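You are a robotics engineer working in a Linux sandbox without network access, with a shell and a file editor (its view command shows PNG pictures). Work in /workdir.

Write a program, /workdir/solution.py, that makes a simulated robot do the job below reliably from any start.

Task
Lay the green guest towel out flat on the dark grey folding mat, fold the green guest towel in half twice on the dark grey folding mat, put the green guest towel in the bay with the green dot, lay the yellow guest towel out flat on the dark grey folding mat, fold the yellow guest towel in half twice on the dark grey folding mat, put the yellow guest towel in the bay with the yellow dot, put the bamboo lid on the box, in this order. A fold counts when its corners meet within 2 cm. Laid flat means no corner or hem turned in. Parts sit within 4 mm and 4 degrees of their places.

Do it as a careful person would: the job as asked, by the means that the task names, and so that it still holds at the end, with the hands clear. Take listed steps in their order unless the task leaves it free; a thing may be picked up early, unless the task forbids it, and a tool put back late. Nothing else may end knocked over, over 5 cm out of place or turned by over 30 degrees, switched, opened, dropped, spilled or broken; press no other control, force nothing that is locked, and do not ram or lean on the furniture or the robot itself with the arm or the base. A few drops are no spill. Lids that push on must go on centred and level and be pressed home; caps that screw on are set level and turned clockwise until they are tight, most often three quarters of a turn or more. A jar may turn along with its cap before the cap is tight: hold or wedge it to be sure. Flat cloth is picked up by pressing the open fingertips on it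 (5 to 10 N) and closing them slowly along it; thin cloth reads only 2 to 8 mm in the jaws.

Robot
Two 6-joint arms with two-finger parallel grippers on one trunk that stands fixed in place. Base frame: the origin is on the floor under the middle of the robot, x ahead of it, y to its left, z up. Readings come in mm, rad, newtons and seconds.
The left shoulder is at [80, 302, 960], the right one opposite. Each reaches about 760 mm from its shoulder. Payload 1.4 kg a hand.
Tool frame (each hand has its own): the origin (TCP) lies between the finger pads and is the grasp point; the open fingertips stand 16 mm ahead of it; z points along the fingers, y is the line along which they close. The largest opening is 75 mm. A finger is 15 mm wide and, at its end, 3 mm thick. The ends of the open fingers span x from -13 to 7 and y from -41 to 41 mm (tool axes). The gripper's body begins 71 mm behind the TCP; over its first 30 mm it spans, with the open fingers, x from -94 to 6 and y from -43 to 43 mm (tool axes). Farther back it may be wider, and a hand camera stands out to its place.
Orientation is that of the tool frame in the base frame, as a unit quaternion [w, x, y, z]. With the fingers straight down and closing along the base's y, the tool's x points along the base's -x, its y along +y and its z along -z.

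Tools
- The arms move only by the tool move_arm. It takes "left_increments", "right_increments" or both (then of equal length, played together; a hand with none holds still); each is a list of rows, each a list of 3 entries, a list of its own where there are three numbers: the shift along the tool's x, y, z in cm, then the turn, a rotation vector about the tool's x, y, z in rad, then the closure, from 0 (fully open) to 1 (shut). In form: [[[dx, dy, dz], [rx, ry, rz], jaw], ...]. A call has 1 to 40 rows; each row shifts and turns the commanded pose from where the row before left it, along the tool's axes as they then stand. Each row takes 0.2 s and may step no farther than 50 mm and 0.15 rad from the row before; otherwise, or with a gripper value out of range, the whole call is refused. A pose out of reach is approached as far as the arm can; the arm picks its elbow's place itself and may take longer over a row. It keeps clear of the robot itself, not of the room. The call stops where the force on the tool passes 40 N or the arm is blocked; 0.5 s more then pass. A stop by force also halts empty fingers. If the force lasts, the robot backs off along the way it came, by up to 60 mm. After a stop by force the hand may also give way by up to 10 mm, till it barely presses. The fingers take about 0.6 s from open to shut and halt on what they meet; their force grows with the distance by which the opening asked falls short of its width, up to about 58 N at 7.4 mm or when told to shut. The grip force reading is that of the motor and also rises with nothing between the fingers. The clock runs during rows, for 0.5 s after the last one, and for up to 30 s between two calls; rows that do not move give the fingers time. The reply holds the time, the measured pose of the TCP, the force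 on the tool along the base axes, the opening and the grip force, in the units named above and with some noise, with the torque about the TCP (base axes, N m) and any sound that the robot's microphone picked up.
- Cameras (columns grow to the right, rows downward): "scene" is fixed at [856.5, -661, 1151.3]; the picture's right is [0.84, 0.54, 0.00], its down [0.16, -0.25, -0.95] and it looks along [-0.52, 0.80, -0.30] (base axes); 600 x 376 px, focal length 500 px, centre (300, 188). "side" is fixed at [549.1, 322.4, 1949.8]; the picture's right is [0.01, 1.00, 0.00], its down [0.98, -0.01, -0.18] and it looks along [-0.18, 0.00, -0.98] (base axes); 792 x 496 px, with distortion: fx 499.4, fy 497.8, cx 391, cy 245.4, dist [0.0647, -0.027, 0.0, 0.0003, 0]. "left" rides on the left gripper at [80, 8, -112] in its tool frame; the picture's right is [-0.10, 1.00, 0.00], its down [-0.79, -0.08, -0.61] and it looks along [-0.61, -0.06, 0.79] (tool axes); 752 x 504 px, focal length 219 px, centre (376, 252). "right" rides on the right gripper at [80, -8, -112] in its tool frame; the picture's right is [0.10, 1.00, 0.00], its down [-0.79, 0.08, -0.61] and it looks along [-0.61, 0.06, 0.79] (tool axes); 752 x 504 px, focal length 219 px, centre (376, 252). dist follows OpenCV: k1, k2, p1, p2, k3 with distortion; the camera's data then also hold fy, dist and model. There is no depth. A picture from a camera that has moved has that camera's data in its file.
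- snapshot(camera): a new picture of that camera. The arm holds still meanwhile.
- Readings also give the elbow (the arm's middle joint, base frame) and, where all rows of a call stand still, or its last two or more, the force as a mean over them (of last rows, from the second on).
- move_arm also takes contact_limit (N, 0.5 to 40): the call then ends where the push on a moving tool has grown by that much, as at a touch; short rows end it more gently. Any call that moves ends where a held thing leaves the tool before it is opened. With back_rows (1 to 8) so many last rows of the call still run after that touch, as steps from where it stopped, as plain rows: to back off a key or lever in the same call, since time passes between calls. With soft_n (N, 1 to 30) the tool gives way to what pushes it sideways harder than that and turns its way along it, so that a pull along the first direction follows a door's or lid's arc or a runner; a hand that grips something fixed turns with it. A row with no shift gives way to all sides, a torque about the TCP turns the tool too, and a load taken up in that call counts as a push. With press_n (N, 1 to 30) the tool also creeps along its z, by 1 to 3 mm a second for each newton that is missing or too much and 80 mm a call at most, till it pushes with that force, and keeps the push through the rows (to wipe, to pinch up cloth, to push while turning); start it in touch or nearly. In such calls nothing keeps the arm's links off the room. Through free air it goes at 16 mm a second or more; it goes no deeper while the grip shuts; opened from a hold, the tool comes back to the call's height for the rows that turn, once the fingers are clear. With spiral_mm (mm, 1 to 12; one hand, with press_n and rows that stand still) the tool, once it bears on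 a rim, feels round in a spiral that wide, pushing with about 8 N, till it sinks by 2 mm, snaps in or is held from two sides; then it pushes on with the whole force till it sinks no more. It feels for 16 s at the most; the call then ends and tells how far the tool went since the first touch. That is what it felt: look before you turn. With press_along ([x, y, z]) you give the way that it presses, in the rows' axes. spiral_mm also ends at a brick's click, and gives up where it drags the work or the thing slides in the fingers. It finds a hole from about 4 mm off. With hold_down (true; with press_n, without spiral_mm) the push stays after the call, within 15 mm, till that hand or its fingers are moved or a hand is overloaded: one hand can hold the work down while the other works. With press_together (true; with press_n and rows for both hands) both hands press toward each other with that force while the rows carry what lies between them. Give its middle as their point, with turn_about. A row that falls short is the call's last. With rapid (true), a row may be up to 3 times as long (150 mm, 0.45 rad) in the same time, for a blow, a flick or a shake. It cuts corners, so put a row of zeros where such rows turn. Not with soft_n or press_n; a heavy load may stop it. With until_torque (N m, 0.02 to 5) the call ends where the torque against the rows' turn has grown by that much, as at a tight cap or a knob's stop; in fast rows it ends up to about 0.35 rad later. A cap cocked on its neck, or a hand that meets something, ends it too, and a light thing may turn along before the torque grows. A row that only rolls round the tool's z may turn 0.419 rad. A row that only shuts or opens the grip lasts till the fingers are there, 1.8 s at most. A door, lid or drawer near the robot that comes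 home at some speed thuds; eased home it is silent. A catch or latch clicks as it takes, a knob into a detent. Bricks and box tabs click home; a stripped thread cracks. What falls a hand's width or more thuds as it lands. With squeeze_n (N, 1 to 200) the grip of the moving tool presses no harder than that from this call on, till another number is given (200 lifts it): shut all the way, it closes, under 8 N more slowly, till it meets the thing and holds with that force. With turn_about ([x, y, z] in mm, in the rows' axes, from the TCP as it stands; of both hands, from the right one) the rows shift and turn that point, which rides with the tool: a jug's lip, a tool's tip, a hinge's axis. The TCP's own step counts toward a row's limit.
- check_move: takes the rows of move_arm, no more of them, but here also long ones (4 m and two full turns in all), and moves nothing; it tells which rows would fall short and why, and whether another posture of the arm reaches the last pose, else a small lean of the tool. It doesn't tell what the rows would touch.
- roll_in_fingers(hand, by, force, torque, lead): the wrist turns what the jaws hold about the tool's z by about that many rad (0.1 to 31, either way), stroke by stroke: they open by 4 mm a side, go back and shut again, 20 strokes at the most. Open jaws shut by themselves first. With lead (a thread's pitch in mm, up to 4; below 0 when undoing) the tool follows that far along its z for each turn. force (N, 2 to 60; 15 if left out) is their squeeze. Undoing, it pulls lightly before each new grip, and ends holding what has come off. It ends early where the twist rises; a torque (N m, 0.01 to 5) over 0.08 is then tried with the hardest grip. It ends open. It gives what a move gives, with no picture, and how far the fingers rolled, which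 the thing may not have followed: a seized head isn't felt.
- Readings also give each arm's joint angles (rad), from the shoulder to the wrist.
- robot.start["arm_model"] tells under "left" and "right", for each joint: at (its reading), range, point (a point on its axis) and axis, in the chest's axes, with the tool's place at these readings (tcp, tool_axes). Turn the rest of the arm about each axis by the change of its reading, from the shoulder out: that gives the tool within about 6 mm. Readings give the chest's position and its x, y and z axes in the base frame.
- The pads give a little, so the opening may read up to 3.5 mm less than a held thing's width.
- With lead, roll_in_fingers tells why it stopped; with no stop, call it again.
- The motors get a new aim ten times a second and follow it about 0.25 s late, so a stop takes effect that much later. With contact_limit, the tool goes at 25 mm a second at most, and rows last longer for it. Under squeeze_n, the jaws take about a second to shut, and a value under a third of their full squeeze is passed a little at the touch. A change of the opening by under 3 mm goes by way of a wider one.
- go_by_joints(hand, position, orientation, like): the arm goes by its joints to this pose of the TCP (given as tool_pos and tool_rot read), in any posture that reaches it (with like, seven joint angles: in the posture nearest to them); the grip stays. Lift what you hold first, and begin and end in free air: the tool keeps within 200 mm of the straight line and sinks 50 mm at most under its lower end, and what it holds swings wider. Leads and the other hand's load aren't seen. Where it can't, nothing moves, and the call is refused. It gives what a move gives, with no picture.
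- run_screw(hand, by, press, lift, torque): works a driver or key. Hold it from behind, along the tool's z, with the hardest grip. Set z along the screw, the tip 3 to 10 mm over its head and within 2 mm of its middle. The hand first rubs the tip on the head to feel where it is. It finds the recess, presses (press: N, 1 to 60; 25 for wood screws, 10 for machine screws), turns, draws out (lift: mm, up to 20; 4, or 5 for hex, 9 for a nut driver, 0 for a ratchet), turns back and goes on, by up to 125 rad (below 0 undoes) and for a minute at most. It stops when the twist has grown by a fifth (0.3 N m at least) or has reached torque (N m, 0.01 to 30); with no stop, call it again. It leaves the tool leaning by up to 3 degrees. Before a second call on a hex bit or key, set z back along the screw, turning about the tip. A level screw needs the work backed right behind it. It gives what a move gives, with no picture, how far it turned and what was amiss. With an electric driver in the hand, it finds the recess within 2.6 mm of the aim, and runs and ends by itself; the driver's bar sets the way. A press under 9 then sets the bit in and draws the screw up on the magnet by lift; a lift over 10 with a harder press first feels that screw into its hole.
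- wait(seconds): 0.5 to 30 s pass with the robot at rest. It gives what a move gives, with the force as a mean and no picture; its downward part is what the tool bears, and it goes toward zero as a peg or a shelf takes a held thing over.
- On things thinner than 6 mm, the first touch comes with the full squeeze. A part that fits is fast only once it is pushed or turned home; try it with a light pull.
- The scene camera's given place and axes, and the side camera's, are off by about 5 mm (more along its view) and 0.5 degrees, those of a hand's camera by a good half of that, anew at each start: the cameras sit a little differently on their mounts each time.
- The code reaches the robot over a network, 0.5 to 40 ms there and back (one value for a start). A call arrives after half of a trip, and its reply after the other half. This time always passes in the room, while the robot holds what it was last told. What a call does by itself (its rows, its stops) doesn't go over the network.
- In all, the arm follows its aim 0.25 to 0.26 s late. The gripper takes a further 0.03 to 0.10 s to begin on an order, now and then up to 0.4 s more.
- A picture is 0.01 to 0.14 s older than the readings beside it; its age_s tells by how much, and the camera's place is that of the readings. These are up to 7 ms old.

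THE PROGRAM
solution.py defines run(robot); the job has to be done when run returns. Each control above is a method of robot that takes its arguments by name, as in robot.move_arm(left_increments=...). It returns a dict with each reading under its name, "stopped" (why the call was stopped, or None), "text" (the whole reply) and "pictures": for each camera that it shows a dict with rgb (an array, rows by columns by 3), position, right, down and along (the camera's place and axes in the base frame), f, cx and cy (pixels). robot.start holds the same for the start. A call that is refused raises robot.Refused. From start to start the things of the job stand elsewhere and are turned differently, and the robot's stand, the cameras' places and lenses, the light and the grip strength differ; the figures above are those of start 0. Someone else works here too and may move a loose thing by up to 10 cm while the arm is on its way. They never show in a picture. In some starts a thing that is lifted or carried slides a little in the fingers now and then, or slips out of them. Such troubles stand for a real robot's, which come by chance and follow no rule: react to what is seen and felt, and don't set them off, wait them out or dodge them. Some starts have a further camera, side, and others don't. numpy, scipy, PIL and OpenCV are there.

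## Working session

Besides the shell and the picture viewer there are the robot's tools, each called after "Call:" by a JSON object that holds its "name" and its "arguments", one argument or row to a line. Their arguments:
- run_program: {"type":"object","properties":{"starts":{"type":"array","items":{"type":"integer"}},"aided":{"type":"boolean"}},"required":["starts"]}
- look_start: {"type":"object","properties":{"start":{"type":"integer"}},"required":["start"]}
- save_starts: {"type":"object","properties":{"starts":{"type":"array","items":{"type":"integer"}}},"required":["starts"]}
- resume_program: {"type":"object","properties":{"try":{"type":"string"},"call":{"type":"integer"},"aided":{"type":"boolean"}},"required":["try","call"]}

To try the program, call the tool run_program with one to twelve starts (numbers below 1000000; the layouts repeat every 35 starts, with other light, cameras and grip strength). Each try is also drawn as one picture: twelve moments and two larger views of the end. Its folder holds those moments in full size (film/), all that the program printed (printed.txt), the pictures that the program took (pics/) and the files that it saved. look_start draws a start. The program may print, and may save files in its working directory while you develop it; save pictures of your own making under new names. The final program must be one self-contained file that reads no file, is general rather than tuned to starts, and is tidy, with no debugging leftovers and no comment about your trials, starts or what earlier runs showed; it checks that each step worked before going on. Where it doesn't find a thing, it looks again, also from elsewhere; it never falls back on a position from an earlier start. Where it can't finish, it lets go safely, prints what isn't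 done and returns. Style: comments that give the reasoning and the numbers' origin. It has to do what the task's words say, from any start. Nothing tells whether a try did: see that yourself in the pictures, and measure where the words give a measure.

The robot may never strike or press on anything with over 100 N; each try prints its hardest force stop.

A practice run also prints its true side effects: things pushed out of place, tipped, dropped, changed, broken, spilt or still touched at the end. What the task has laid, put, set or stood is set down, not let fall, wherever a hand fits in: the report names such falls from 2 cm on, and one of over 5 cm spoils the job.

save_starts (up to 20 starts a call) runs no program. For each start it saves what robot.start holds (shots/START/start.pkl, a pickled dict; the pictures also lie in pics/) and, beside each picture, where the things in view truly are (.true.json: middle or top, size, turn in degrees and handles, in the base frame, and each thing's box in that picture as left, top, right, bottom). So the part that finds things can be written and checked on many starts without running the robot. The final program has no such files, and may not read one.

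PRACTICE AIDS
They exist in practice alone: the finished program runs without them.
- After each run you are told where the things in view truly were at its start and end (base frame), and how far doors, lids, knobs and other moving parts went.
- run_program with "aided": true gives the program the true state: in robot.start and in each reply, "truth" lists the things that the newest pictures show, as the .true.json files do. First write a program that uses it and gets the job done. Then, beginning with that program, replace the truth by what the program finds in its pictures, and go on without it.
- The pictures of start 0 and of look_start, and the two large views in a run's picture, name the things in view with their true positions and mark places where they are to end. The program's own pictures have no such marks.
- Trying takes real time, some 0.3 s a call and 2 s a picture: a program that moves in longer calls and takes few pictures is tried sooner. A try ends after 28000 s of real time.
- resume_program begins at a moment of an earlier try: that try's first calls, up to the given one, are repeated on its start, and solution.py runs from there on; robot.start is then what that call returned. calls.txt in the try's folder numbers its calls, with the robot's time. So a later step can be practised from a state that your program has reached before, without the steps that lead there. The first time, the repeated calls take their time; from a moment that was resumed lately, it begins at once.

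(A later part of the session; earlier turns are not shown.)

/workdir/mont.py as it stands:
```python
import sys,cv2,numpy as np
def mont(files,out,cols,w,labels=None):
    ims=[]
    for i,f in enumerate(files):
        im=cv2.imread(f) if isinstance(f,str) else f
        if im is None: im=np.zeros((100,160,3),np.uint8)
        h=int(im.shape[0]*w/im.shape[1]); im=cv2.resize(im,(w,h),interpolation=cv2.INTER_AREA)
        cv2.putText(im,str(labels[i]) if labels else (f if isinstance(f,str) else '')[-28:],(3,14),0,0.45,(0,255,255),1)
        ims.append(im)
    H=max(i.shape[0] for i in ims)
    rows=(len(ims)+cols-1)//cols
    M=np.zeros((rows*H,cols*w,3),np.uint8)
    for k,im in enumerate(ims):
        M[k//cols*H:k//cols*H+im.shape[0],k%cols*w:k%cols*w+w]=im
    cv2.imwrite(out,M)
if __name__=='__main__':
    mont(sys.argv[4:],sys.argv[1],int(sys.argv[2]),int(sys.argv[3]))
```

```bash
cd /workdir; cat src/h_fold.py src/i_pack.py src/j_job.py
```

```text
# ---------------------------------------------------------------------------------------------
# Folding
# ---------------------------------------------------------------------------------------------

# A towel lifted along its middle line hangs in two equal halves, and is folded once it is laid down on
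# one of them. Rows: how far short of the crest's place, the fingertips' height, the hand's roll. The long
# drag keeps the hems from curling under, and the roll turns the pinch the way the crest will lie.
FOLD_PATH = ((205, 130, 0.2), (175, 106, 0.3), (125, 86, 0.45), (75, 56, 0.7), (35, 28, 0.9), (0, 18, 0.9))
FIRST_BIAS = 6.0
SECOND_BIAS = 3.0
SECOND_DEPTH = 50.0


class Folder(Spreader):
    """Folds a flat towel in half twice."""

    def double_over(self, stands, crest, way, swing, **pinching):
        """Lift the cloth at the stands, turn it by swing and draw it along way until its crest lies at crest,
        or as near to that as the rolled hands have room. Returns where the folded towel lies."""
        middle = np.mean([spot for spot, _ in stands.values()], 0)
        turn = rot(UP * swing)

        def laying(arm, crest, short, height, roll):
            spot, R = stands[arm]
            R = tipped(turn @ R, -way, roll)
            return Way(touching(crest - short * way + turn @ (spot - middle), R, height), R)

        def has_room(crest):
            return all(can_stand(arm, end.p - back * end.R[:, 2], end.R, self.blocks, OPEN)
                       for arm in stands for end in [laying(arm, crest, *FOLD_PATH[-1])] for back in (0, 35))

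        shifts = [short * -way + beside * np.cross(UP, way) for short in range(0, 131, 10) for beside in range(-90, 91, 10)]
        crest = next(filter(has_room, crest + sorted(shifts, key=np.linalg.norm)), None)
        if crest is None:
            raise Trouble("no room to lay the fold down")
        self.pinch(stands, exact=True, **pinching)
        self.note("pinched", stands)
        self.move({arm: [Way(touching(spot, R, 125), R)] + [laying(arm, crest, *row) for row in FOLD_PATH]
                   for arm, (spot, R) in stands.items()}, step=25)
        self.check_hold(stands)
        self.release(stands, 35)
        return crest - TOWEL / 4 * way

    def first_fold(self, colour, tips):
        """Each hand takes the middle of a side; the crest is laid toward the robot. Returns the strip, x to its hems."""
        middles = (tips + np.roll(tips, -1, 0)) / 2
        options = []
        for k in range(4):
            across = unit(middles[k] - middles[k - 2])
            ahead = np.cross(across, UP)
            stands = {}
            for arm, edge in zip(self.arms, (middles[k], middles[k - 2])):
                spot, yaw = edge - 22 * arm.side * across + FIRST_BIAS * ahead, bearing(-arm.side * across)
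                lean = level_lean(arm, spot, yaw, self.blocks, PINCH_WIDTH, 0.3)
                if lean is not None:
                    stands[arm] = spot, facing(yaw, lean)
            if len(stands) == 2 and arms_gap(*(arm_balls(arm, touching(*stand), stand[1]) for arm, stand in stands.items())) > 0:
                options.append((wrap(self.work.yaw - bearing(ahead)), stands))
        if not options:
            raise Trouble("the hands do not reach the towel's sides")
        swing, stands = min(options, key=lambda option: abs(option[0]))
        way = -heading(self.work.yaw)
        crest = self.work.p + 100 * way
        while crest[0] < 375:       # the rolled hands need this much room behind them
            crest = crest - 5 * way
        self.places[colour] = self.double_over(stands, crest, way, swing)
        shape = self.towel(colour, close=True)
        strip, excess = shape.rectangle(self.work.yaw)
        self.note("folded", colour, 1, shape, strip, excess)
        if abs(strip.half[0] * 2 - TOWEL / 2) > 25 or abs(strip.half[1] * 2 - TOWEL) > 25:
            raise Trouble("the first fold is not even")
        return strip

    def second_fold(self, colour, strip):
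        """One hand takes the strip's middle and lays it toward its own side. Returns the stack, x to its first hems."""
        for arm in self.arms:
            spot = strip.point(strip.half[0] - SECOND_DEPTH, -SECOND_BIAS * arm.side)
            lean = level_lean(arm, spot, strip.yaw, self.blocks, 65)
            if lean is not None:
                break
        else:
            raise Trouble("no hand reaches the strip's middle")
        way = arm.side * heading(self.work.yaw + np.pi / 2)
        self.places[colour] = self.double_over({arm: (spot, facing(strip.yaw, lean))}, spot + 100 * way, way,
                                               wrap(self.work.yaw - strip.yaw), width=65, push=8, height=3)
        shape = self.towel(colour, close=True)
        stack, excess = shape.rectangle(self.work.yaw)
        self.note("folded", colour, 2, shape, stack, excess)
        if np.abs(stack.half * 2 - TOWEL / 2).max() > 30:
            raise Trouble("the second fold is not even")
        return stack


# ---------------------------------------------------------------------------------------------
# Box and lid
# ---------------------------------------------------------------------------------------------

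def walls(box):
    """The box's sides and its divider."""
    long, short = CASE
    return ([Block(box.point(0, y * (short - WALL / 2)), box.yaw, (long, WALL / 2), BOX_TOP) for y in (-1, 1)]
            + [Block(box.point(x * (long - WALL / 2), 0), box.yaw, (WALL / 2, short), BOX_TOP) for x in (-1, 0, 1)])


class Packer(Folder):
    """Puts folded towels into the box, and the lid on it."""

    @contextlib.contextmanager
    def among(self, blocks):
        """Keep clear of these blocks only, for a while."""
        self.blocks = blocks
        try:
            yield
        finally:
            self.blocks = [self.box, self.lid]

    def bay(self, colour):
        return self.box.point(-BAY if colour == "green" else BAY, 0)

    def find_box_again(self):
        views = self.survey(self.box.p)
        guess = find_case(views, Block(self.box.p, self.box.yaw, (330, 300), TABLE), TABLE + 35, [self.lid])[0]
        self.set_box(views, guess, 10)

    def stow(self, colour, stack):
        """Pinch the stack's middle, so that it hangs evenly, and spread it on the floor of its bay."""
        bay = self.bay(colour)
        options = []
        for arm in self.arms:
            takes = [(yaw, level_lean(arm, stack.p, yaw, self.blocks, OPEN, 0, 10)) for yaw in stack.yaw + vec(1, 3) * np.pi / 2]
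            puts = [(yaw, level_lean(arm, bay, yaw, walls(self.box), OPEN, lean, 18))
                    for yaw in self.box.yaw + np.arange(4) * np.pi / 2 for _, lean in takes if lean is not None]
            options += [(abs(take[1]) + 2 * abs(take[1] - put[1]) + 0.1 * abs(wrap(take[0] - put[0])), arm, facing(*take), facing(*put))
                        for take in takes for put in puts if None not in take + put and abs(wrap(take[0] - put[0])) < 2]
        if not options:
            raise Trouble("no hand reaches both the folded towel and its bay")
        cost, arm, take, put = min(options, key=lambda option: option[0])
        self.note('stow', cost, take[:, 2], put[:, 2])
        self.pinch({arm: (stack.p, take)}, OPEN, height=10, push=9)
        # The stack hangs some 60 mm below the fingertips, and has to clear the rim.
        self.move({arm: [Way(touching(stack.p, take, 135)), Way(touching(bay, put, 135), put)]}, step=30, rest=1)
        self.check_hold([arm])
        self.look(arm)
        self.note("over bay", colour)
        with self.among(walls(self.box)):
            self.settle([arm], 2.0)
            self.move({arm: Way(touching(bay, put, 22))}, step=15)
            self.move({arm: Way(touching(bay, put, 20), width=OPEN, push=2)}, rows=5, rest=1)
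            self.move({arm: [Way(arm.goal[0] - 30 * put[:, 2], push=0), Way(touching(bay, put, 135))]}, step=25)
        self.survey(bay, close=True)
        self.note("stowed", colour)

    def find_lid(self, arm, lid, rise=0.0):
        """Look at the lid from above and from the side; rise is the height of what it lies on."""
        views = []
        for x, y, z, yaw, lean in ((-20, 90 * arm.side, 230, -0.8 * arm.side, 0.3), (10, 0, 200, 0, 0.25)):
            p = arm.nearer(lid.point(x, y, z + rise), 0.6)
            self.reach({arm: Way(p, arm.downward(p, self.work.yaw + yaw, lean), OPEN)})
            views.append(self.look(arm))
        top = TABLE + rise + PLUG + PLATE
        area = Block(lid.p, lid.yaw, (320, 240), TABLE)
        guess, score = find_case(views, area, top, [] if rise else [self.box])
        found, doubt = refine_case(views, guess, top - PLATE, 6)
        self.note("lid", found, score, doubt)
        if score < 0.5:
            raise Trouble("the lid was not found")
        return found

    def knob_stands(self, arm, lid, rise=0.0):
        """The hand's poses on the knob, in the lid's frame, that it can reach there: fingertips 5 mm over the plate."""
        poses = []
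        for lean in np.arange(-0.3, 0.76, 0.075):
            for turn in (0, np.pi):
                R = facing(turn, lean)
                p = UP * (PLUG + PLATE + 5) - TIP * R[:, 2] + 3 * R[:, 0]
                if all(can_stand(arm, lid.point(*p) + UP * (rise + up), lid.R @ R, [], 45) for up in (0, 45)):
                    poses.append((round(lean, 3), p, R))
        return poses

    def move_lid(self, arm, target, rise):
        """Carry the lid by its knob to target, which is rise over the table."""
        start = self.lid
        options = [(abs(lean - 0.1), p, R, goal) for lean, p, R in self.knob_stands(arm, start)
                   for goal in (target, Block(target.p, target.yaw + np.pi, CASE, target.top))
                   if any(np.allclose(R, other) for _, _, other in self.knob_stands(arm, goal, rise))]
        if not options:
            return False
        _, p, R, goal = min(options, key=lambda option: option[0])

        def holding(lid, height, **rest):
            return {arm: Way(lid.point(*p) + UP * height, lid.R @ R, **rest)}

        with self.among([]):
            self.reach(holding(start, 70, width=50))
            self.look(arm)
            self.move(holding(start, 25), step=25)
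            self.settle([arm], 1.0)
            self.move(holding(start, 0), rows=3)
            self.settle([arm], 1.5)
            self.move({arm: Way(width=0)}, rest=1)
            self.note("knob", arm.width)
            if not 12 < arm.width < 28:
                raise Trouble("the knob is not in the fingers")
            self.move(holding(start, 45), step=15)
            self.note("lifted", arm)
            if rise:
                self.move(holding(start, rise + 35), step=15)
            self.move(holding(goal, rise + 35), step=20, rest=1)
            self.settle([arm], 1.0)
            self.look(arm)
            self.note("lifted", arm)
            self.move(holding(goal, rise + PLUG + 4), step=10)
            self.settle([arm], 0.7)
            self.note("lifted", arm)
            self.move(holding(goal, rise, push=15 if rise else 3), rows=5, rest=1)
            self.note("lifted", arm)
            self.move({arm: Way(width=50, push=0)}, rest=1)
            self.move(holding(goal, rise + 70), step=25)
        self.lid = Block(goal.p, goal.yaw, CASE, TABLE + rise + PLUG + PLATE)
        self.blocks = [self.box, self.lid]
        return True

    def press_lid(self):
        """Press either end of the lid home with the fingertips. Returns how far each end stands over its seat."""
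        heights = []
        for x in (-130, 130):
            spot = self.box.point(x, 0)
            arm = min(self.arms, key=lambda arm: dist(spot, arm.foot))
            R = arm.leaned(at(spot, BOX_TOP + 70), facing(arm.outward(spot), 0.1), 0.3)
            seated = BOX_TOP + PLATE - TABLE
            self.reach({arm: Way(touching(spot, R, seated + 55), R, 0)})
            self.look(arm)
            with self.among([]):
                self.move({arm: Way(touching(spot, R, seated + 15))}, step=25)
                self.move({arm: Way(touching(spot, R, seated), push=12)}, rows=4, rest=1)
                heights.append((arm.pose[0] + TIP * arm.pose[1][:, 2])[2] - TABLE - seated)
                self.move({arm: Way(touching(spot, R, seated + 55), push=0)}, rows=3)
        self.note("pressed", *heights)
        return heights

    def put_lid_on(self):
        seat = BOX_TOP - TABLE - PLUG
        for _ in range(3):
            arm = min(self.arms, key=lambda arm: dist(self.lid.p, arm.foot) + 0.5 * dist(self.box.p, arm.foot))
            self.lid = self.find_lid(arm, self.lid)
            self.blocks = [self.box, self.lid]
            if self.move_lid(arm, self.box, seat):
                self.press_lid()
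                self.find_lid(arm, self.lid, seat)
                return
            self.move_lid(arm, Block(self.work.p, self.work.yaw, CASE, TABLE), 0)


# ---------------------------------------------------------------------------------------------
# The job
# ---------------------------------------------------------------------------------------------

class Job(Packer):

    def do_towel(self, colour, waiting):
        """Flat, folded twice, into its bay; a fold that comes out uneven is begun again from the flat towel."""
        self.work = self.choose_work(self.places[waiting] if waiting else None)
        self.note("work", self.mat.local(self.work.p)[:2])
        for _ in range(2):
            try:
                if waiting:
                    self.make_room(waiting)
                    waiting = None
                strip = self.first_fold(colour, self.lay_flat(colour))
                self.stow(colour, self.second_fold(colour, strip))
                return
            except Trouble as trouble:
                self.recover(trouble)
        raise Trouble(f"the {colour} towel is not folded and in its bay")
```

```bash
cd /workdir; cat src/c_clear.py src/e_cloth.py
```

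```text
# ---------------------------------------------------------------------------------------------
# Clearance
# ---------------------------------------------------------------------------------------------

BEAM_FRONT, BEAM_TOP = 170.0, 866.0       # the robot's own beam with its margin, as check_move reports it


class Block:
    """An upright block on the table: middle, turn, half sizes, and the height of its top."""

    def __init__(self, middle, yaw, half, top):
        self.p, self.yaw, self.R, self.half, self.top = at(middle, TABLE), yaw, rot(UP * yaw), vec(*half), top

    def local(self, points):
        return (points - self.p) @ self.R

    def point(self, x, y, z=0.0):
        return self.p + self.R @ vec(x, y, z)

    def covers(self, points, margin=0.0):
        return (np.abs(self.local(points)[..., :2]) <= self.half + margin).all(-1)

    def corners(self):
        return np.array([self.point(*(self.half * (x, y)), z) for x in (-1, 1) for y in (-1, 1) for z in (0, self.top - TABLE)])

    def gap(self, points):
        """Distance from the nearest of the points; negative inside."""
        over = np.c_[np.abs(self.local(points)[:, :2]) - self.half, points[:, 2] - self.top]
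        return float((np.linalg.norm(np.maximum(over, 0), axis=1) + np.minimum(over.max(1), 0)).min())


def hand_points(p, R, width):
    """Points on the outside of the fingers, the gripper's body and the camera."""
    t = np.linspace(0, 1, 7)[:, None]
    wedge = np.vstack([(1 - t) * (x0, 3, 16) + t * (x1, 24, -60) for x0, x1 in ((7, 7), (-3, -44), (-13, -94))])
    wedge[:, 1] += width / 2
    camera = Arm.CAMERA + vec((20, 0, 0), (0, 25, 0), (0, -25, 0), (-35, 0, 0))
    return np.vstack([wedge, wedge * (1, -1, 1), camera]) @ R.T + p


def camera_height(p, R):
    """Over the table; the camera's housing reaches some 20 mm round its middle."""
    return (p + R @ Arm.CAMERA)[2] - 20 - TABLE


def arm_balls(arm, p, R):
    """The hand, wrist and forearm as a row of balls: their middles and radii."""
    elbow, hinge, wrist = arm.chain(p, R)[0][2:5]
    hand = vec((-3, 0, 0), (-20, 0, -35), (-15, 20, -75), (-15, -20, -75), (-68, 20, -75), (-68, -20, -75),
               (-44, 0, -125), (30, 0, -112), Arm.CAMERA) @ R.T + p
    forearm = [hinge + (elbow - hinge) * t for t in (0, 0.3, 0.6)]
    return np.vstack([hand, wrist, forearm]), vec(25, 38, 44, 44, 44, 44, 38, 15, 29, 48, 50, 42, 42)


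def arms_gap(first, second):
    """Free distance between two sets of balls."""
    return float((np.linalg.norm(first[0][:, None] - second[0], axis=2) - first[1][:, None] - second[1]).min())


def clears_beam(p, R, width):
    points = hand_points(p, R, width)
    return not ((points[:, 0] < BEAM_FRONT) & (points[:, 2] < BEAM_TOP)).any()


def touching(spot, R, height=0.0):
    """The TCP's place when the fingertips are this high over a spot of the table."""
    return at(spot, TABLE + height) - R[:, 2] * TIP


def can_stand(arm, p, R, blocks, width, push=0.0):
    """Whether the hand reaches this pose and the one 25 mm over it, clear of the beam and the blocks."""
    error = arm.tool_error(p, R)
    return (all(arm.chain(*nudged(p + UP * rise, R, -error))[2] > 0.1 for rise in (0, 25))
            and all(block.gap(hand_points(p, R, width)) > 4 for block in blocks)
            and clears_beam(*arm.command_for(p, R, push), width))


def level_lean(arm, spot, yaw, blocks, width, lean=0.0, height=0.0):
    """The lean, as near to the given one as can be, with which both fingertips stand on a spot; else None.

    The hand leans about its closing line only, which keeps the tips level. Past 0.75 rad the camera would
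    come down on the table.
    """
    leans = sorted(np.arange(-0.45, 0.76, 0.075), key=lambda angle: abs(angle - lean))
    for angle in leans:
        R = facing(yaw, angle)
        p = touching(spot, R, height)
        if arm.chain(p, R)[2] > 0 and can_stand(arm, p, R, blocks, width, PINCH_PUSH):
            return angle
    return None


# ---------------------------------------------------------------------------------------------
# Moving
# ---------------------------------------------------------------------------------------------

class Way:
    """A waypoint. What is left out stays as it was; width is the opening in mm, push in N."""

    def __init__(self, p=None, R=None, width=None, push=None):
        self.p, self.R, self.width, self.push = p, R, width, push

    def after(self, last):
        return Way(*(old if new is None else new for new, old in zip(vars(self).values(), vars(last).values())))

    def toward(self, end, t):
        return Way(self.p + (end.p - self.p) * t, self.R @ rot(rotvec(self.R.T @ end.R) * t),
                   self.width + (end.width - self.width) * t, self.push + (end.push - self.push) * t)


class Body:
    """Moves both arms along waypoints given as true poses, and takes their pictures."""

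    def __init__(self, robot):
        self.robot = robot
        self.reply = robot.start
        self.left, self.right = self.arms = [Arm(name, robot.start) for name in HANDS]
        self.blocks = []

    def other(self, arm):
        return self.right if arm is self.left else self.left

    def plan(self, ways, step=45.0, rows=1):
        """One pose per row for each arm; each leg takes at least so many rows (0.2 s each) of at most step mm."""
        ways = {arm: way if isinstance(way, list) else [way] for arm, way in ways.items()}
        paths = {arm: [Way(*arm.goal, OPEN * (1 - arm.jaw), arm.push)] for arm in ways}
        for leg in range(max(map(len, ways.values()))):
            ends = {arm: (way[leg] if leg < len(way) else Way()).after(paths[arm][-1]) for arm, way in ways.items()}
            count = int(np.ceil(max(max(rows, np.linalg.norm(end.p - paths[arm][-1].p) / step,
                                        np.linalg.norm(rotvec(paths[arm][-1].R.T @ end.R)) / 0.135)
                                    for arm, end in ends.items())))
            for arm, end in ends.items():
                paths[arm] += [paths[arm][-1].toward(end, (k + 1) / count) for k in range(count)]
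        for arm, path in paths.items():
            for way in path[1:]:
                way.R = arm.leaned(way.p, way.R, room=0.05)
            gaps = [min([camera_height(way.p, way.R)] + [block.gap(hand_points(way.p, way.R, way.width))
                                                         for block in self.blocks]) for way in path]
            if min(gaps[1:]) < min(0, gaps[0] - 1):
                raise Trouble(f"the {arm.name} hand would hit something")
        gaps = [arms_gap(*(arm_balls(arm, paths[arm][k].p, paths[arm][k].R) if arm in paths else arm_balls(arm, *arm.goal)
                           for arm in self.arms)) for k in range(len(next(iter(paths.values()))))]
        if min(gaps[1:]) < min(-4, gaps[0] - 3):
            raise Trouble("the arms would meet")
        return paths

    def move(self, ways, step=45.0, rows=1, rest=0, **options):
        """ways: {arm: Way or list of Ways}, played together; rest rows follow for the arms to come to a stand."""
        paths = self.plan(ways, step, rows)
        commands = {}
        for arm, path in paths.items():
            if np.linalg.norm(path[-1].p - path[0].p) > 100:
                arm.trim = np.zeros(6)
            commands[arm] = [Way(*arm.command, path[0].width, 0)]
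            commands[arm] += [Way(*arm.command_for(way.p, way.R, way.push), way.width, 0) for way in path[1:]]
        self.play(commands, rest, options)
        for arm, path in paths.items():
            arm.goal, arm.push = (path[-1].p, path[-1].R), path[-1].push

    def settle(self, arms, tolerance=1.5):
        """Friction leaves a hand up to a centimetre off its goal: add what is missing to the command."""
        for _ in range(5):
            misses = {arm: np.r_[arm.goal[0] - arm.pose[0], rotvec(arm.goal[1] @ arm.pose[1].T)] for arm in arms}
            misses = {arm: miss for arm, miss in misses.items()
                      if np.linalg.norm(miss[:3]) > tolerance or np.linalg.norm(miss[3:]) > 0.015 * tolerance}
            if not misses:
                return
            for arm, miss in misses.items():
                arm.trim = np.clip(arm.trim + miss, *np.outer((-1, 1), (30, 30, 30, 0.1, 0.1, 0.1)))
            self.move({arm: Way() for arm in misses})

    def play(self, commands, rest, options):
        """Send commanded poses as rows, split where they exceed a row's 50 mm or 0.15 rad."""
        rows = {arm: [] for arm in commands}
        for k in range(1, len(next(iter(commands.values())))):
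            legs = {arm: path[k - 1:k + 1] for arm, path in commands.items()}
            parts = int(np.ceil(max(max(np.linalg.norm(b.p - a.p) / 49.5, np.linalg.norm(rotvec(a.R.T @ b.R)) / 0.148, 1)
                                    for a, b in legs.values())))
            for arm, (a, b) in legs.items():
                for part in range(parts):
                    here, there = a.toward(b, part / parts), a.toward(b, (part + 1) / parts)
                    rows[arm].append([(here.R.T @ (there.p - here.p) / 10).tolist(), rotvec(here.R.T @ there.R).tolist(),
                                      float(np.clip(1 - there.width / OPEN, 0, 1))])
        for arm in rows:
            rows[arm] += [[[0, 0, 0], [0, 0, 0], rows[arm][-1][2]]] * rest
        for first in range(0, len(next(iter(rows.values()))), 40):
            self.call("move_arm", **{arm.name + "_increments": r[first:first + 40] for arm, r in rows.items()}, **options)
            for arm in rows:
                arm.jaw = rows[arm][first:first + 40][-1][2]
            why = self.reply["stopped"] or ("as far as the arm can" in self.reply["text"] and "out of reach")
            if why:
                self.call("move_arm", **{arm.name + "_increments": [[[0, 0, 0], [0, 0, 0], arm.jaw]] * 2 for arm in rows})
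                for arm in rows:
                    arm.resync()
                raise Trouble(f"a move ended early: {why}")
        for arm, path in commands.items():
            arm.command = path[-1].p, path[-1].R

    def call(self, control, **arguments):
        try:
            self.reply = getattr(self.robot, control)(**arguments)
        except self.robot.Refused as refusal:
            raise Trouble(f"refused: {refusal}") from None
        for arm in self.arms:
            arm.read(self.reply)

    def hand_view(self, arm, picture=None):
        """A picture of the arm's camera, with its own hand and the other arm blanked."""
        view = View(picture or self.robot.snapshot(camera=arm.name)["pictures"][arm.name])
        other = self.other(arm)
        corners = np.vstack([np.eye(3), -np.eye(3)]) * 1.4
        view.hide(hand_hulls(*arm.reading, arm.width) + hand_hulls(*other.reading, other.width)
                  + [middle + radius * corners for middle, radius in zip(*arm_balls(other, *other.reading))])
        return view


# ---------------------------------------------------------------------------------------------
# The towel's outline
# ---------------------------------------------------------------------------------------------

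SPACING = 2.0       # mm between the points of an outline


def line_through(points):
    """A point and the direction of the best line, pointing from the first point to the last, and the scatter."""
    middle = points.mean(0)
    _, spread, axes = np.linalg.svd(points - middle, full_matrices=False)
    return middle, axes[0] * np.sign(axes[0] @ (points[-1] - points[0])), spread[1] / np.sqrt(len(points))


def crossing(first, second):
    (p, d), (q, e) = first[:2], second[:2]
    return p + d * np.cross(q - p, e)[2] / np.cross(d, e)[2]


class Corner:
    """A point of the outline that juts out: one of the towel's own corners, or just the end of a fold."""

    def __init__(self, shape, index, reach):
        self.index = index
        sides = [line_through(shape.at(index + way * np.arange(3, max(7, min(20, room - 2)))))
                 for way, room in zip((-1, 1), reach)]
        self.angle = float(np.arccos(np.clip(sides[0][1] @ sides[1][1], -1, 1)))
        self.inward = unit(sides[0][1] + sides[1][1])
        self.tip = crossing(*sides) if 0.3 < self.angle < 2.8 else shape.at(index)
        self.blunt = float(np.linalg.norm(shape.at(index + np.arange(-5, 6)) - self.tip, axis=1).min())
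        if self.blunt > 8:
            self.tip = shape.at(index)
        self.wavy = max(side[2] for side in sides)
        fan = np.array([self.tip + rot(UP * turn * self.angle) @ self.inward * radius
                        for radius in (14, 20, 26, 32, 38, 44) for turn in (-0.25, -0.12, 0, 0.12, 0.25)])
        self.shading = float(np.std(shape.grid.read(shape.light, fan)))
        self.hidden = bool(shape.grid.read(shape.near_unseen, self.tip[None])[0] > 0.5)
        self.odds = (np.exp(-((self.angle - 1.53) / 0.45) ** 2 - (self.blunt / 6) ** 2 - (self.wavy / 1.5) ** 2
                            - (self.shading / 0.15) ** 2) * (0.2 if self.hidden else 1))


class Shape:
    """A towel as seen from above: its outline, anticlockwise, and the corners of that."""

    def __init__(self, grid, cover, light):
        self.grid, self.light = grid, light
        self.near_unseen = np.float32(ndimage.binary_dilation(np.isnan(cover), iterations=int(10 / grid.cell)))
        cover = cv2.GaussianBlur(np.nan_to_num(cover), (0, 0), 1.2 / grid.cell)
        labels, count = ndimage.label(ndimage.binary_opening(cover > 0.5, iterations=2))
        sizes = np.bincount(labels.ravel())[1:] * grid.cell ** 2
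        if not count or sizes.max() < 5000:
            raise Trouble("the towel is not in sight")
        self.mask = ndimage.binary_fill_holes(ndimage.binary_dilation(labels == sizes.argmax() + 1, iterations=3)
                                              & (cover > 0.5))
        self.area = self.mask.sum() * grid.cell ** 2
        self.middle = at(grid.place(ndimage.center_of_mass(self.mask)), TABLE)
        contours = cv2.findContours(np.uint8(self.mask), cv2.RETR_EXTERNAL, cv2.CHAIN_APPROX_NONE)[0]
        points = grid.place(max(contours, key=len)[:, 0, ::-1])
        points[:, 2] = TABLE
        points = ndimage.gaussian_filter1d(points, 1.5 / grid.cell, axis=0, mode="wrap")
        if np.cross(points - self.middle, np.roll(points, -1, 0) - self.middle)[:, 2].sum() < 0:
            points = points[::-1]
        way = np.r_[0, np.cumsum(np.linalg.norm(np.roll(points, -1, 0) - points, axis=1))]
        self.outline = np.array([np.interp(np.arange(0, way[-1], SPACING), way[:-1], column, period=way[-1])
                                 for column in points.T]).T
        self.whole = grid.read(self.near_unseen, self.outline).mean() < 0.02
        self.turn = self.turning(8)
        peaks = np.flatnonzero((np.abs(self.turn) > 0.55)
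                               & (np.abs(self.turn) == ndimage.maximum_filter1d(np.abs(self.turn), 13, mode="wrap")))
        gaps = (np.roll(peaks, -1) - peaks - 1) % len(self.outline) + 1
        self.corners = [Corner(self, peak, (gaps[k - 1], gaps[k])) for k, peak in enumerate(peaks) if self.turn[peak] > 0]

    def at(self, index):
        return self.outline[index % len(self.outline)]

    def turning(self, reach):
        before = self.outline - np.roll(self.outline, reach, 0)
        after = np.roll(self.outline, -reach, 0) - self.outline
        return np.arctan2(np.cross(before, after)[:, 2], (before * after).sum(1))

    def square(self):
        """The four corners, anticlockwise, if the towel lies open with none turned in; else None."""
        corners = sorted(sorted(self.corners, key=lambda corner: -corner.odds)[:4], key=lambda corner: corner.index)
        if len(corners) < 4 or not self.whole or any(abs(c.angle - np.pi / 2) > 0.5 or c.blunt > 7 for c in corners):
            return None
        tips = np.array([corner.tip for corner in corners])
        sides = np.linalg.norm(tips - np.roll(tips, 1, 0), axis=1)
        spanned = np.cross(tips[2] - tips[0], tips[3] - tips[1])[2] / 2
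        return tips if sides.min() > 0.75 * TOWEL and sides.max() < 1.08 * TOWEL and abs(self.area / spanned - 1) < 0.08 else None

    def sides(self, yaw):
        """The best line along each of four sides that face about yaw, then a quarter turn further, and so on."""
        normals = np.cross(np.roll(self.outline, -4, 0) - np.roll(self.outline, 4, 0), UP)
        lines = []
        for k in range(4):
            out = heading(yaw + k * np.pi / 2)
            facing_out = normals @ out > 0.85 * np.linalg.norm(normals, axis=1)
            if facing_out.sum() < 20:
                raise Trouble("the towel has no four straight sides")
            points = self.outline[facing_out]
            lines.append(line_through(points[np.argsort(points @ np.cross(UP, out))][4:-4]))
        return lines

    def rectangle(self, yaw):
        """The outline as a block turned by about yaw, and how far (mm) it sticks out of that."""
        for _ in range(2):
            lines = self.sides(yaw)
            yaw += np.mean([wrap(bearing(line[1]) - yaw, np.pi / 2) for line in lines])
        front, left, back, right = (line[0] @ heading(yaw + k * np.pi / 2) for k, line in enumerate(lines))
        block = Block(rot(UP * yaw) @ vec(front - back, left - right, 0) / 2, yaw, ((front + back) / 2, (left + right) / 2), TABLE)
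        return block, float((np.abs(block.local(self.outline)[:, :2]) - block.half).max())

    def hem(self, corner, way):
        """How many points the outline runs on from a corner (way: +1 or -1) without a kink."""
        count = 12
        while count * SPACING < TOWEL and abs(self.turn[(corner.index + way * count) % len(self.turn)]) < 0.5:
            count += 1
        return count


def cloth(colours, colour):
    """1 for the towel of that colour (for yellow, bamboo too), 0 for the mat and the table."""
    return green(colours) if colour == "green" else ramp(colours[..., 1] - colours[..., 2], 0.1, 0.6)


def at_fingertip(arm, view, colour, blocks):
    """Whether the towel's colour fills the place just ahead of either fingertip."""
    view = view.without(blocks if colour == "yellow" else [])
    p, R = arm.pose
    patch = vec(*[(0, arm.width / 2 - inward, ahead) for inward in (0, 4, 8) for ahead in (30, 40, 50)])
    shares = np.nan_to_num(cloth(view.sample(view.pixels(np.array([patch, patch * (1, -1, 1)]) @ R.T + p)), colour))
    return bool(shares.mean(1).max() > 0.6)


def towel_shape(views, colour, area, blocks):
    """The outline of the towel of that colour within an area of the table. What lies higher seems to shift from
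    view to view, so only what all views take for towel counts."""
    grid = Map(Block(area.p, area.yaw, area.half, TABLE + 5), 1.25)
    covers, lights = [], []
    for view in views:
        colours = grid.colours(view.without(blocks))
        light, greener, bluer = tints(colours)
        grey = (np.abs(greener - 0.03) < 0.1) & (np.abs(bluer - 0.05) < 0.15) & (light < np.nanmedian(light) + 0.1)
        if grey.sum() > 2000:
            colours = colours - np.median(colours[grey], 0)       # the mat sets the white balance
        covers.append(cloth(colours, colour))
        lights.append(colours.mean(2))
    seen = np.maximum(np.isfinite(lights).sum(0), 1)
    return Shape(grid, np.fmin.reduce(covers), np.nansum(lights, 0) / seen)
```

```bash
cd /workdir; cat src/f_look.py dev.py; cat top.py show.py
```

```text
# ---------------------------------------------------------------------------------------------
# Looking round
# ---------------------------------------------------------------------------------------------

def aside(arm):
    """Where a hand waits: high on its own side, out of the other one's way."""
    p = vec(270, 360 * arm.side, 1000)
    return Way(p, arm.downward(p, 0, 0.2))


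class Watcher(Body):
    """Knows where the mat, the box, the lid and the towels are."""

    def __init__(self, robot):
        super().__init__(robot)
        self.mat = self.work = self.box = self.lid = None
        self.places = {}

    def look(self, arm):
        return placed_view(arm, self.hand_view(arm), self.mat)

    def get_bearings(self):
        """Find the mat, calibrate both arms on it, and find the box, the lid and the towels."""
        views = [self.hand_view(self.arms[HANDS.index(name)], picture) if name in HANDS else View(picture)
                 for name, picture in self.robot.start["pictures"].items()]
        for x, y, yaw in ((280, 200, -0.2), (280, 320, 0.5), (330, 130, -0.6)):
            self.move({arm: Way(p := vec(x, y * arm.side, 1020), arm.downward(p, yaw * arm.side, 0.3), OPEN)
                       for arm in self.arms}, rest=1)
            views += [self.hand_view(arm) for arm in self.arms]
            self.mat, support = find_mat(views)
            if support > 0.3:
                break
        else:
            raise Trouble("the mat was not found")
        self.work = self.choose_work()
        views = self.survey(self.work.p)
        # Unlike postures let the errors of the single joints be told apart.
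        for x, y, z, yaw, lean in ((-70, 130, 150, -1.3, 0.1), (30, 120, 190, -0.7, 0.5), (40, 160, 150, 0.3, 0.45),
                                   (-110, 230, 260, 0.3, 0.15)):
            self.move({arm: Way(p := arm.nearer(self.work.point(x, y * arm.side, z), 0.6),
                                arm.downward(p, self.work.yaw + yaw * arm.side, lean)) for arm in self.arms}, rest=1)
            views += [self.look(arm) for arm in self.arms]
        self.find_box_and_lid(views)
        self.places = {colour: towel_shape(views[:2], colour, self.around_mat(), self.blocks).middle for colour in COLOURS}

    def around_mat(self):
        return Block(self.mat.p, self.mat.yaw, self.mat.half + (110, 90), TABLE)

    def choose_work(self, shun=None):
        """The square of the mat where each hand best reaches its side of a towel, away from the point shun."""
        def cost(square):
            reach = max(dist(square.point(x, 100 * arm.side), arm.foot) for arm in self.arms for x in (-100, 100))
            near = square.corners()[:, 0].min()
            tight = sum(max(0, 60 - block.gap(square.corners())) for block in self.blocks)
            crowded = 0 if shun is None else max(0, 235 - np.abs(square.local(shun)).max())
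            return reach + 2 * max(0, 295 - near) + 2 * tight + 1.5 * crowded

        return min((Block(self.mat.point(x, y), self.mat.yaw + turn, (TOWEL / 2, TOWEL / 2), TABLE)
                    for x in range(-40, 41, 10) for y in range(-105, 106, 10) for turn in (0, -np.pi / 2, np.pi / 2)), key=cost)

    def find_box_and_lid(self, views):
        """Both are bamboo rectangles of one size; the box is the one with a green dot on its floor."""
        area = Block(self.mat.p, self.mat.yaw, self.mat.half + (200, 400), TABLE)
        first = find_case(views, area, TABLE + 35, [self.mat])[0]
        cases = [first, find_case(views, area, TABLE + 35, [self.mat, first])[0]]
        cases.sort(key=lambda case: -max(green_dots(views, case)))
        self.set_box(views, cases[0], 20)
        self.set_lid(views, cases[1], 15)

    def set_box(self, views, guess, spread):
        box, doubt = refine_case(views, Block(guess.p, guess.yaw, CASE, BOX_TOP), TABLE, spread)
        dots = green_dots(views, box)
        if max(dots) < 0.3:
            raise Trouble("the box with its dots was not found")
        self.box = Block(box.p, box.yaw + np.pi * (dots[1] > dots[0]), CASE, BOX_TOP)        # green lies toward -x
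        self.blocks = [block for block in (self.box, self.lid) if block]
        return doubt

    def set_lid(self, views, guess, spread):
        self.lid, doubt = refine_case(views, Block(guess.p, guess.yaw, CASE, TABLE + PLUG + PLATE), TABLE + PLUG, spread)
        self.blocks = [self.box, self.lid]
        return doubt

    def survey(self, target, turn=0.0, close=False):
        """A picture by each hand, which shows 240 mm round the target (close: 150 mm) short of the fingers."""
        height, back = (900, 10) if close else (1045, 92)
        ways = {}
        for arm in self.arms:
            yaw = self.work.yaw + turn - 0.2 * arm.side
            p = at(target, height) - back * heading(yaw) + 115 * arm.side * heading(self.work.yaw + np.pi / 2)
            p = arm.nearer(vec(max(p[0], 270), p[1], p[2]), 0.45)
            ways[arm] = Way(p, arm.downward(p, yaw, 0.3), OPEN, 0)
        self.travel(ways)
        return [self.look(arm) for arm in self.arms]

    def travel(self, ways):
        """Go to these poses through free air: at once if the arms pass each other, else one makes way first."""
        high = {arm: Way(at(arm.goal[0], max(arm.goal[0][2], 880))) for arm in self.arms}
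        routes = [{arm: [ways.get(arm, Way())] for arm in self.arms}]
        routes += [{arm: [high[arm], ways.get(arm, Way())] for arm in self.arms}]
        routes += [{arm: [high[arm], Way(), ways.get(arm, Way()), Way()], self.other(arm):
                    [high[self.other(arm)], aside(self.other(arm)), Way(), ways.get(self.other(arm), Way())]} for arm in self.arms]
        for route in routes:
            try:
                self.plan(route)
            except Trouble:
                continue
            return self.move(route, rest=1)
        raise Trouble("no free way for the arms")

    def reach(self, ways):
        """travel, with a hand that has no part in it put aside."""
        self.travel({arm: ways.get(arm) or aside(arm) for arm in self.arms})

    def towel(self, colour, close=False):
        """The towel's outline. If part of it is hidden, it is looked at from elsewhere as well."""
        views, shape = [], None
        clinging = dict.fromkeys(self.arms, 0)
        for turn, fallback in ((0, self.places[colour]), (0.35, self.mat.point(0, 130)), (-0.35, self.mat.point(0, -130))):
            views += self.survey(shape.middle if shape else fallback, turn, close and not turn)
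            for arm, view in zip(self.arms, views[-2:]):
                clinging[arm] += at_fingertip(arm, view, colour, self.blocks)
                if clinging[arm] == 2:
                    raise Snag(arm)
            try:
                shape = towel_shape(views, colour, self.around_mat(), self.blocks)
            except Trouble:
                continue
            self.places[colour] = shape.middle
            if turn or (shape.whole and not any(clinging.values())):
                return shape
        raise Trouble(f"the {colour} towel was not found")
import time, pickle, glob, os
def load():
    src=''.join(open(f).read() for f in sorted(glob.glob('/workdir/src/*.py')))
    return src
import linecache; _s=load(); linecache.cache['src']=(len(_s),None,_s.splitlines(True),'src'); exec(compile(_s,'src','exec'),globals())
class Rec:
    """wraps the robot: logs calls, saves pictures with the truth"""
    def __init__(s,robot):
        s._r=robot; s.start=robot.start; s.Refused=robot.Refused; s.f=open('log.txt','w'); s.t0=time.time(); s.last=robot.start; s.truth={}; s.n=0; s.tag=''; s.shots=[]; s.quiet=False
        s._t(robot.start)
    def _t(s,r):
        for t in r.get('truth') or []: s.truth[t['name']]=t
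    def T(s,name): return [t for n,t in s.truth.items() if name in n][0]
    def corners(s,c='green'): return np.array(s.T(c+' guest')['own_corners'])
    def log(s,*a): print('[%.0f/%.1f]'%(time.time()-s.t0,s.last['time']),*[np.round(x,1).tolist() if isinstance(x,np.ndarray) else (round(x,2) if isinstance(x,float) else x) for x in a],file=s.f,flush=True)
    def tlog(s,c):
        t=s.T(c+' guest'); s.log('   truth',c,np.array(t['own_corners']).astype(int).tolist(),t['lies_open'],t['top_z'])
    def __getattr__(s,name):
        def f(**k):
            r=getattr(s._r,name)(**k); s._t(r); s.calls=getattr(s,'__dict__').get('calls',0)+1
            if name=='snapshot':
                c=k['camera']; P=r['pictures'][c]; s.n+=1; fn=f's{s.n:03d}_{s.tag}_{c}.png'
                cv2.imwrite(fn,np.asarray(P['rgb'])[...,::-1])
                s.shots.append(dict(file=fn,cam=c,call=s.calls,pic={a:b for a,b in P.items() if a!='rgb'},truth=list(s.truth.values()),r={a:b for a,b in s.last.items() if a not in('pictures','truth','text','arm_model')}))
                pickle.dump(s.shots,open('shots.pkl','wb'))
            elif 'time' in r:
                s.last=r
                odd=[l[:150] for l in r['text'].split('\n') if any(w in l for w in('short','sound','heard','stopped'))]
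                if odd or not s.quiet:
                    s.log('#%d'%s.calls,*[x for h in HANDS if h+'_increments' in k for x in(h[0].upper(),len(k[h+'_increments']),np.array(r[h+'_tool_pos']).round().astype(int),'F',np.array(r.get(h+'_mean force',r[h+'_wrist_force'])),'w',r[h+'_grip_width'],r[h+'_grip_force'])],*odd)
            return r
        return f
TOP=[c for c in (globals().get(n) for n in('Job','Packer','Folder','Spreader')) if c][0]
def startno(): return int(os.getcwd().split('start')[-1].split('_')[0])
def runno(): return int(os.getcwd().split('/')[-1][:3])
class Dev(TOP):
    def __init__(s,robot,state=None):
        s.rec=Rec(robot); s.rec.quiet=True; super().__init__(s.rec); s.log=s.rec.log; s.states={}; s.nshape=0; s.viewids=[]
        if state:
            run,call=state; S=pickle.load(open(glob.glob('/workdir/runs/%s/states.pkl'%run)[0],'rb')); d=S[max(k for k in S if k<=call)]
            s.rec.calls=call; s.rec.truth={**d['truth'],**s.rec.truth}
            for a,(e,i) in zip(s.arms,d['arms']): a.errors,a.information=e,i; a.resync(); a.jaw=1. if a.width<20 else a.jaw
            for k in('mat','work','box','lid'): setattr(s,k,Block(*d[k]))
            s.places=d['places']; s.blocks=[s.box,s.lid]
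    def save(s):
        if s.lid:
            s.states[s.rec.calls]=dict(arms=[(a.errors,a.information) for a in s.arms],places=dict(s.places),truth=dict(s.rec.truth),**{k:(b.p,b.yaw,b.half,b.top) for k in('mat','work','box','lid') for b in [getattr(s,k)]})
            pickle.dump(s.states,open('states.pkl','wb'))
    def look(s,arm):
        v=super().look(arm); s.rec.shots[-1]['fit']=(v.p,v.R,v.fits); pickle.dump(s.rec.shots,open('shots.pkl','wb')); s.viewids.append(s.rec.n); s.save(); return v
    def towel(s,c,**k):
        s.viewids=[]; s.colour=c; return super().towel(c,**k)
    def own(s,p):
        """truth -> the program's frame"""
        m=s.rec.T('folding mat'); return (np.array(p,float)-m['top'])@rot(UP*np.radians(m['yaw']+90))@s.mat.R.T+s.mat.p
    def tc(s,c): return s.own(s.rec.corners(c))
    def aided(s): return bool(s.rec.truth)
    def report(s):
        if not s.aided(): return
        m=s.rec.T('folding mat'); out=['mat',s.mat.p[:2]-m['top'][:2],np.degrees(s.mat.yaw)-m['yaw']-90,'work',s.mat.local(s.work.p)[:2],round(np.degrees(s.work.yaw-s.mat.yaw))]
        for n,b in(('towel box',s.box),('lid',s.lid)):
            t=s.rec.T(n); out+=[n,(b.p-s.own(t['centre']))[:2],wrap(np.degrees(b.yaw-s.mat.yaw)-t['yaw']+m['yaw'],180)]
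        s.log(*out,'fits',[x['fit'][2] for x in s.rec.shots if 'fit' in x])
    def note(s,kind,*a):
        if kind=='shape':
            c,sh,tips=a; s.nshape+=1; s.colour=c; t=s.rec.T(c+' guest') if s.aided() else None
            C=s.tc(c) if t else np.zeros((0,3)); s.C=C
            s.log('SHAPE',s.nshape,'#%d'%s.rec.calls,c,'area %.2f'%(sh.area/62500),'whole' if sh.whole else 'PART',*(['open',t['lies_open'],'top',int(t['top_z'])] if t else []),*(['sides',np.linalg.norm(tips-np.roll(tips,1,0),axis=1).astype(int),'diag',int(dist(tips[0],tips[2])),int(dist(tips[1],tips[3]))] if tips is not None else []))
            s.rec.f.flush(); s.shapes=getattr(s,'shapes',[])+[dict(n=s.nshape,colour=c,views=list(s.viewids),C=C,call=s.rec.calls,grips=[],truth=t)]; pickle.dump(s.shapes,open('shapes.pkl','wb'))
        elif kind=='choice':
            s.shapes[-1]['grips']=a[1]; s.shapes[-1].setdefault('tried',[]).append(a); pickle.dump(s.shapes,open('shapes.pkl','wb'))
            s.log('   choice',float(a[0]),*[('c' if k else 'h')+('%d:%d'%(d.argmin(),d.min()) if len(d) else '') for p,k in a[1] for d in [np.linalg.norm((s.C-p)[:,:2],axis=1)]])
        elif kind=='pinched':
            if s.aided():
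                for x in a[0]: s.look(x)
                C=s.tc(s.colour); T=[x.pose[0]+TIP*x.pose[1][:,2] for x in a[0]]; y=[x.pose[1][:,1] for x in a[0]][0]; y=y*np.sign(y@(heading(s.work.yaw)+heading(s.work.yaw+np.pi/2))); m=np.mean(T,0)
                s.log('   pinched: corners along closing line',np.round((C-m)@y).astype(int),'miss',*[np.round(t-sp)[:2].astype(int) for t,(sp,_) in zip(T,a[0].values())])
        elif kind=='folded':
            c,k,sh,b,ex=a; s.log('FOLD%d'%k,'#%d'%s.rec.calls,c,'size',b.half*2,'excess',ex,'area %.3f'%(sh.area/62500),'yaw',int(np.degrees(b.yaw-s.work.yaw))); s.rel(b.R[:,0],c,'F%d'%k)
            s.folds=getattr(s,'folds',[])+[dict(k=k,colour=c,views=list(s.viewids),C=s.tc(c) if s.aided() else None,call=s.rec.calls,block=(b.p,b.yaw,b.half),excess=ex)]; pickle.dump(s.folds,open('folds.pkl','wb'))
        elif kind in('stowed','over bay'):
            s.rel(s.box.R[:,0],a[0],kind+' #%d'%s.rec.calls)
            if s.aided() and kind=='stowed': s.log('   off bay',(s.own(s.rec.T(a[0]+' guest')['centre'])-s.bay(a[0]))[:2])
        elif kind=='lid':
            s.log('LID #%d'%s.rec.calls,'score',a[1],'doubt',a[2]); s.lidlog(a[0])
        elif kind=='lifted':
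            s.hand_view(a[0]); s.log('   hand',a[0].pose[0],'F',a[0].force,'w',a[0].width); s.lidlog(s.box)
        else: s.log('  ',kind,*a)
    def lidlog(s,b):
        if s.aided():
            t=s.rec.T('lid'); x=s.rec.T('towel box'); m=s.rec.T('folding mat')
            s.log('   est-true',(b.p-s.own(t['centre']))[:2],wrap(np.degrees(b.yaw-s.mat.yaw)-t['yaw']+m['yaw'],180),'lid-box',np.subtract(t['centre'],x['centre'])[:2],wrap(t['yaw']-x['yaw'],180),'z',t['foot_top_z'],'tilt',t['tilt'],'box',np.subtract(x['centre'],m['top'])[:2])
    def pinch(s,stands,*a,**k):
        try: super().pinch(stands,*a,**k)
        finally: s.log('   pinch',*[(x.name[0],x.width,s.reply[x.name+'_grip_force']) for x in stands])
    def rel(s,n,c='green',tag=''):
        if not s.aided(): return
        C=s.tc(c); e=np.cross(UP,n); D=C-C.mean(0); t=s.rec.T(c+' guest')
        s.log('  ',tag,'n',np.round(D@n).astype(int),'e',np.round(D@e).astype(int),'z',C[:,2].astype(int)-740,'xy',round(max(dist(a,b) for a in C for b in C)),'3d',round(max(np.linalg.norm(a-b) for a in C for b in C)),t['lies_open'],int(t['top_z']))
"""top views of logged folds: top.py RUN [k]"""
import sys,glob,pickle
from dev import *
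from mont import mont
def view(run,S,i):
    s=S[i-1]; v=View(dict(s['pic'],rgb=cv2.imread(run+'/'+s['file'])[...,::-1])); v.p,v.R=s['fit'][:2]; return v
def topview(v,p,yaw,half,z=748,cell=0.6):
    g=Map(Block(p,yaw,half,z),cell); im=np.exp(np.nan_to_num(g.colours(v)))-4
    return g,np.ascontiguousarray(np.clip(im*1.7,0,255).astype(np.uint8)[...,::-1])
if __name__=='__main__':
    ims=[];lab=[]
    for run in sorted(glob.glob('runs/'+sys.argv[1]+'*')):
        if not os.path.exists(run+'/folds.pkl'): continue
        S=pickle.load(open(run+'/shots.pkl','rb'))
        for f in pickle.load(open(run+'/folds.pkl','rb')):
            if len(sys.argv)>2 and str(f['k']) not in sys.argv[2]: continue
            for i in f['views'][:int(sys.argv[4]) if len(sys.argv)>4 else 2]:
                p,yaw,half=f['block']; g,im=topview(view(run,S,i),p,yaw,(90,90 if f['k']==2 else 150))
                if f['C'] is not None:
                    for k,c in enumerate(g.cells(f['C'])): cv2.circle(im,(int(c[1]),int(c[0])),2,(0,0,255),-1)
                ims.append(im); lab.append(run[5:].replace('_start','/')+' %s%d'%(f['colour'][0],f['call']))
    cols=int(sys.argv[3]) if len(sys.argv)>3 else 4
    mont(ims,'view/a.png',cols,min(420,1500//cols),lab)
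import sys,glob,re,cv2
from mont import mont
n=sys.argv[1]
if n=='last': n=sorted(glob.glob('runs/*'))[-1][5:8]
fs=[f for run in sorted(glob.glob('runs/'+n+('' if 'start' in n else '*'))) for f in sorted(glob.glob(run+'/s[0-9]*.png')) if re.search(sys.argv[4] if len(sys.argv)>4 else '.',f.split('/')[-1]) and '_cal_' not in f]
def im(f):
    a=cv2.imread(f)
    if len(sys.argv)>5 and ('left' in f or 'right' in f): a=a[0:330,156:596]
    return cv2.convertScaleAbs(a,alpha=1.35)
mont([im(f) for f in fs],'view/a.png',int(sys.argv[2]),int(sys.argv[3]),[f[5:9]+f.split('start')[-1][:-4] for f in fs])
```

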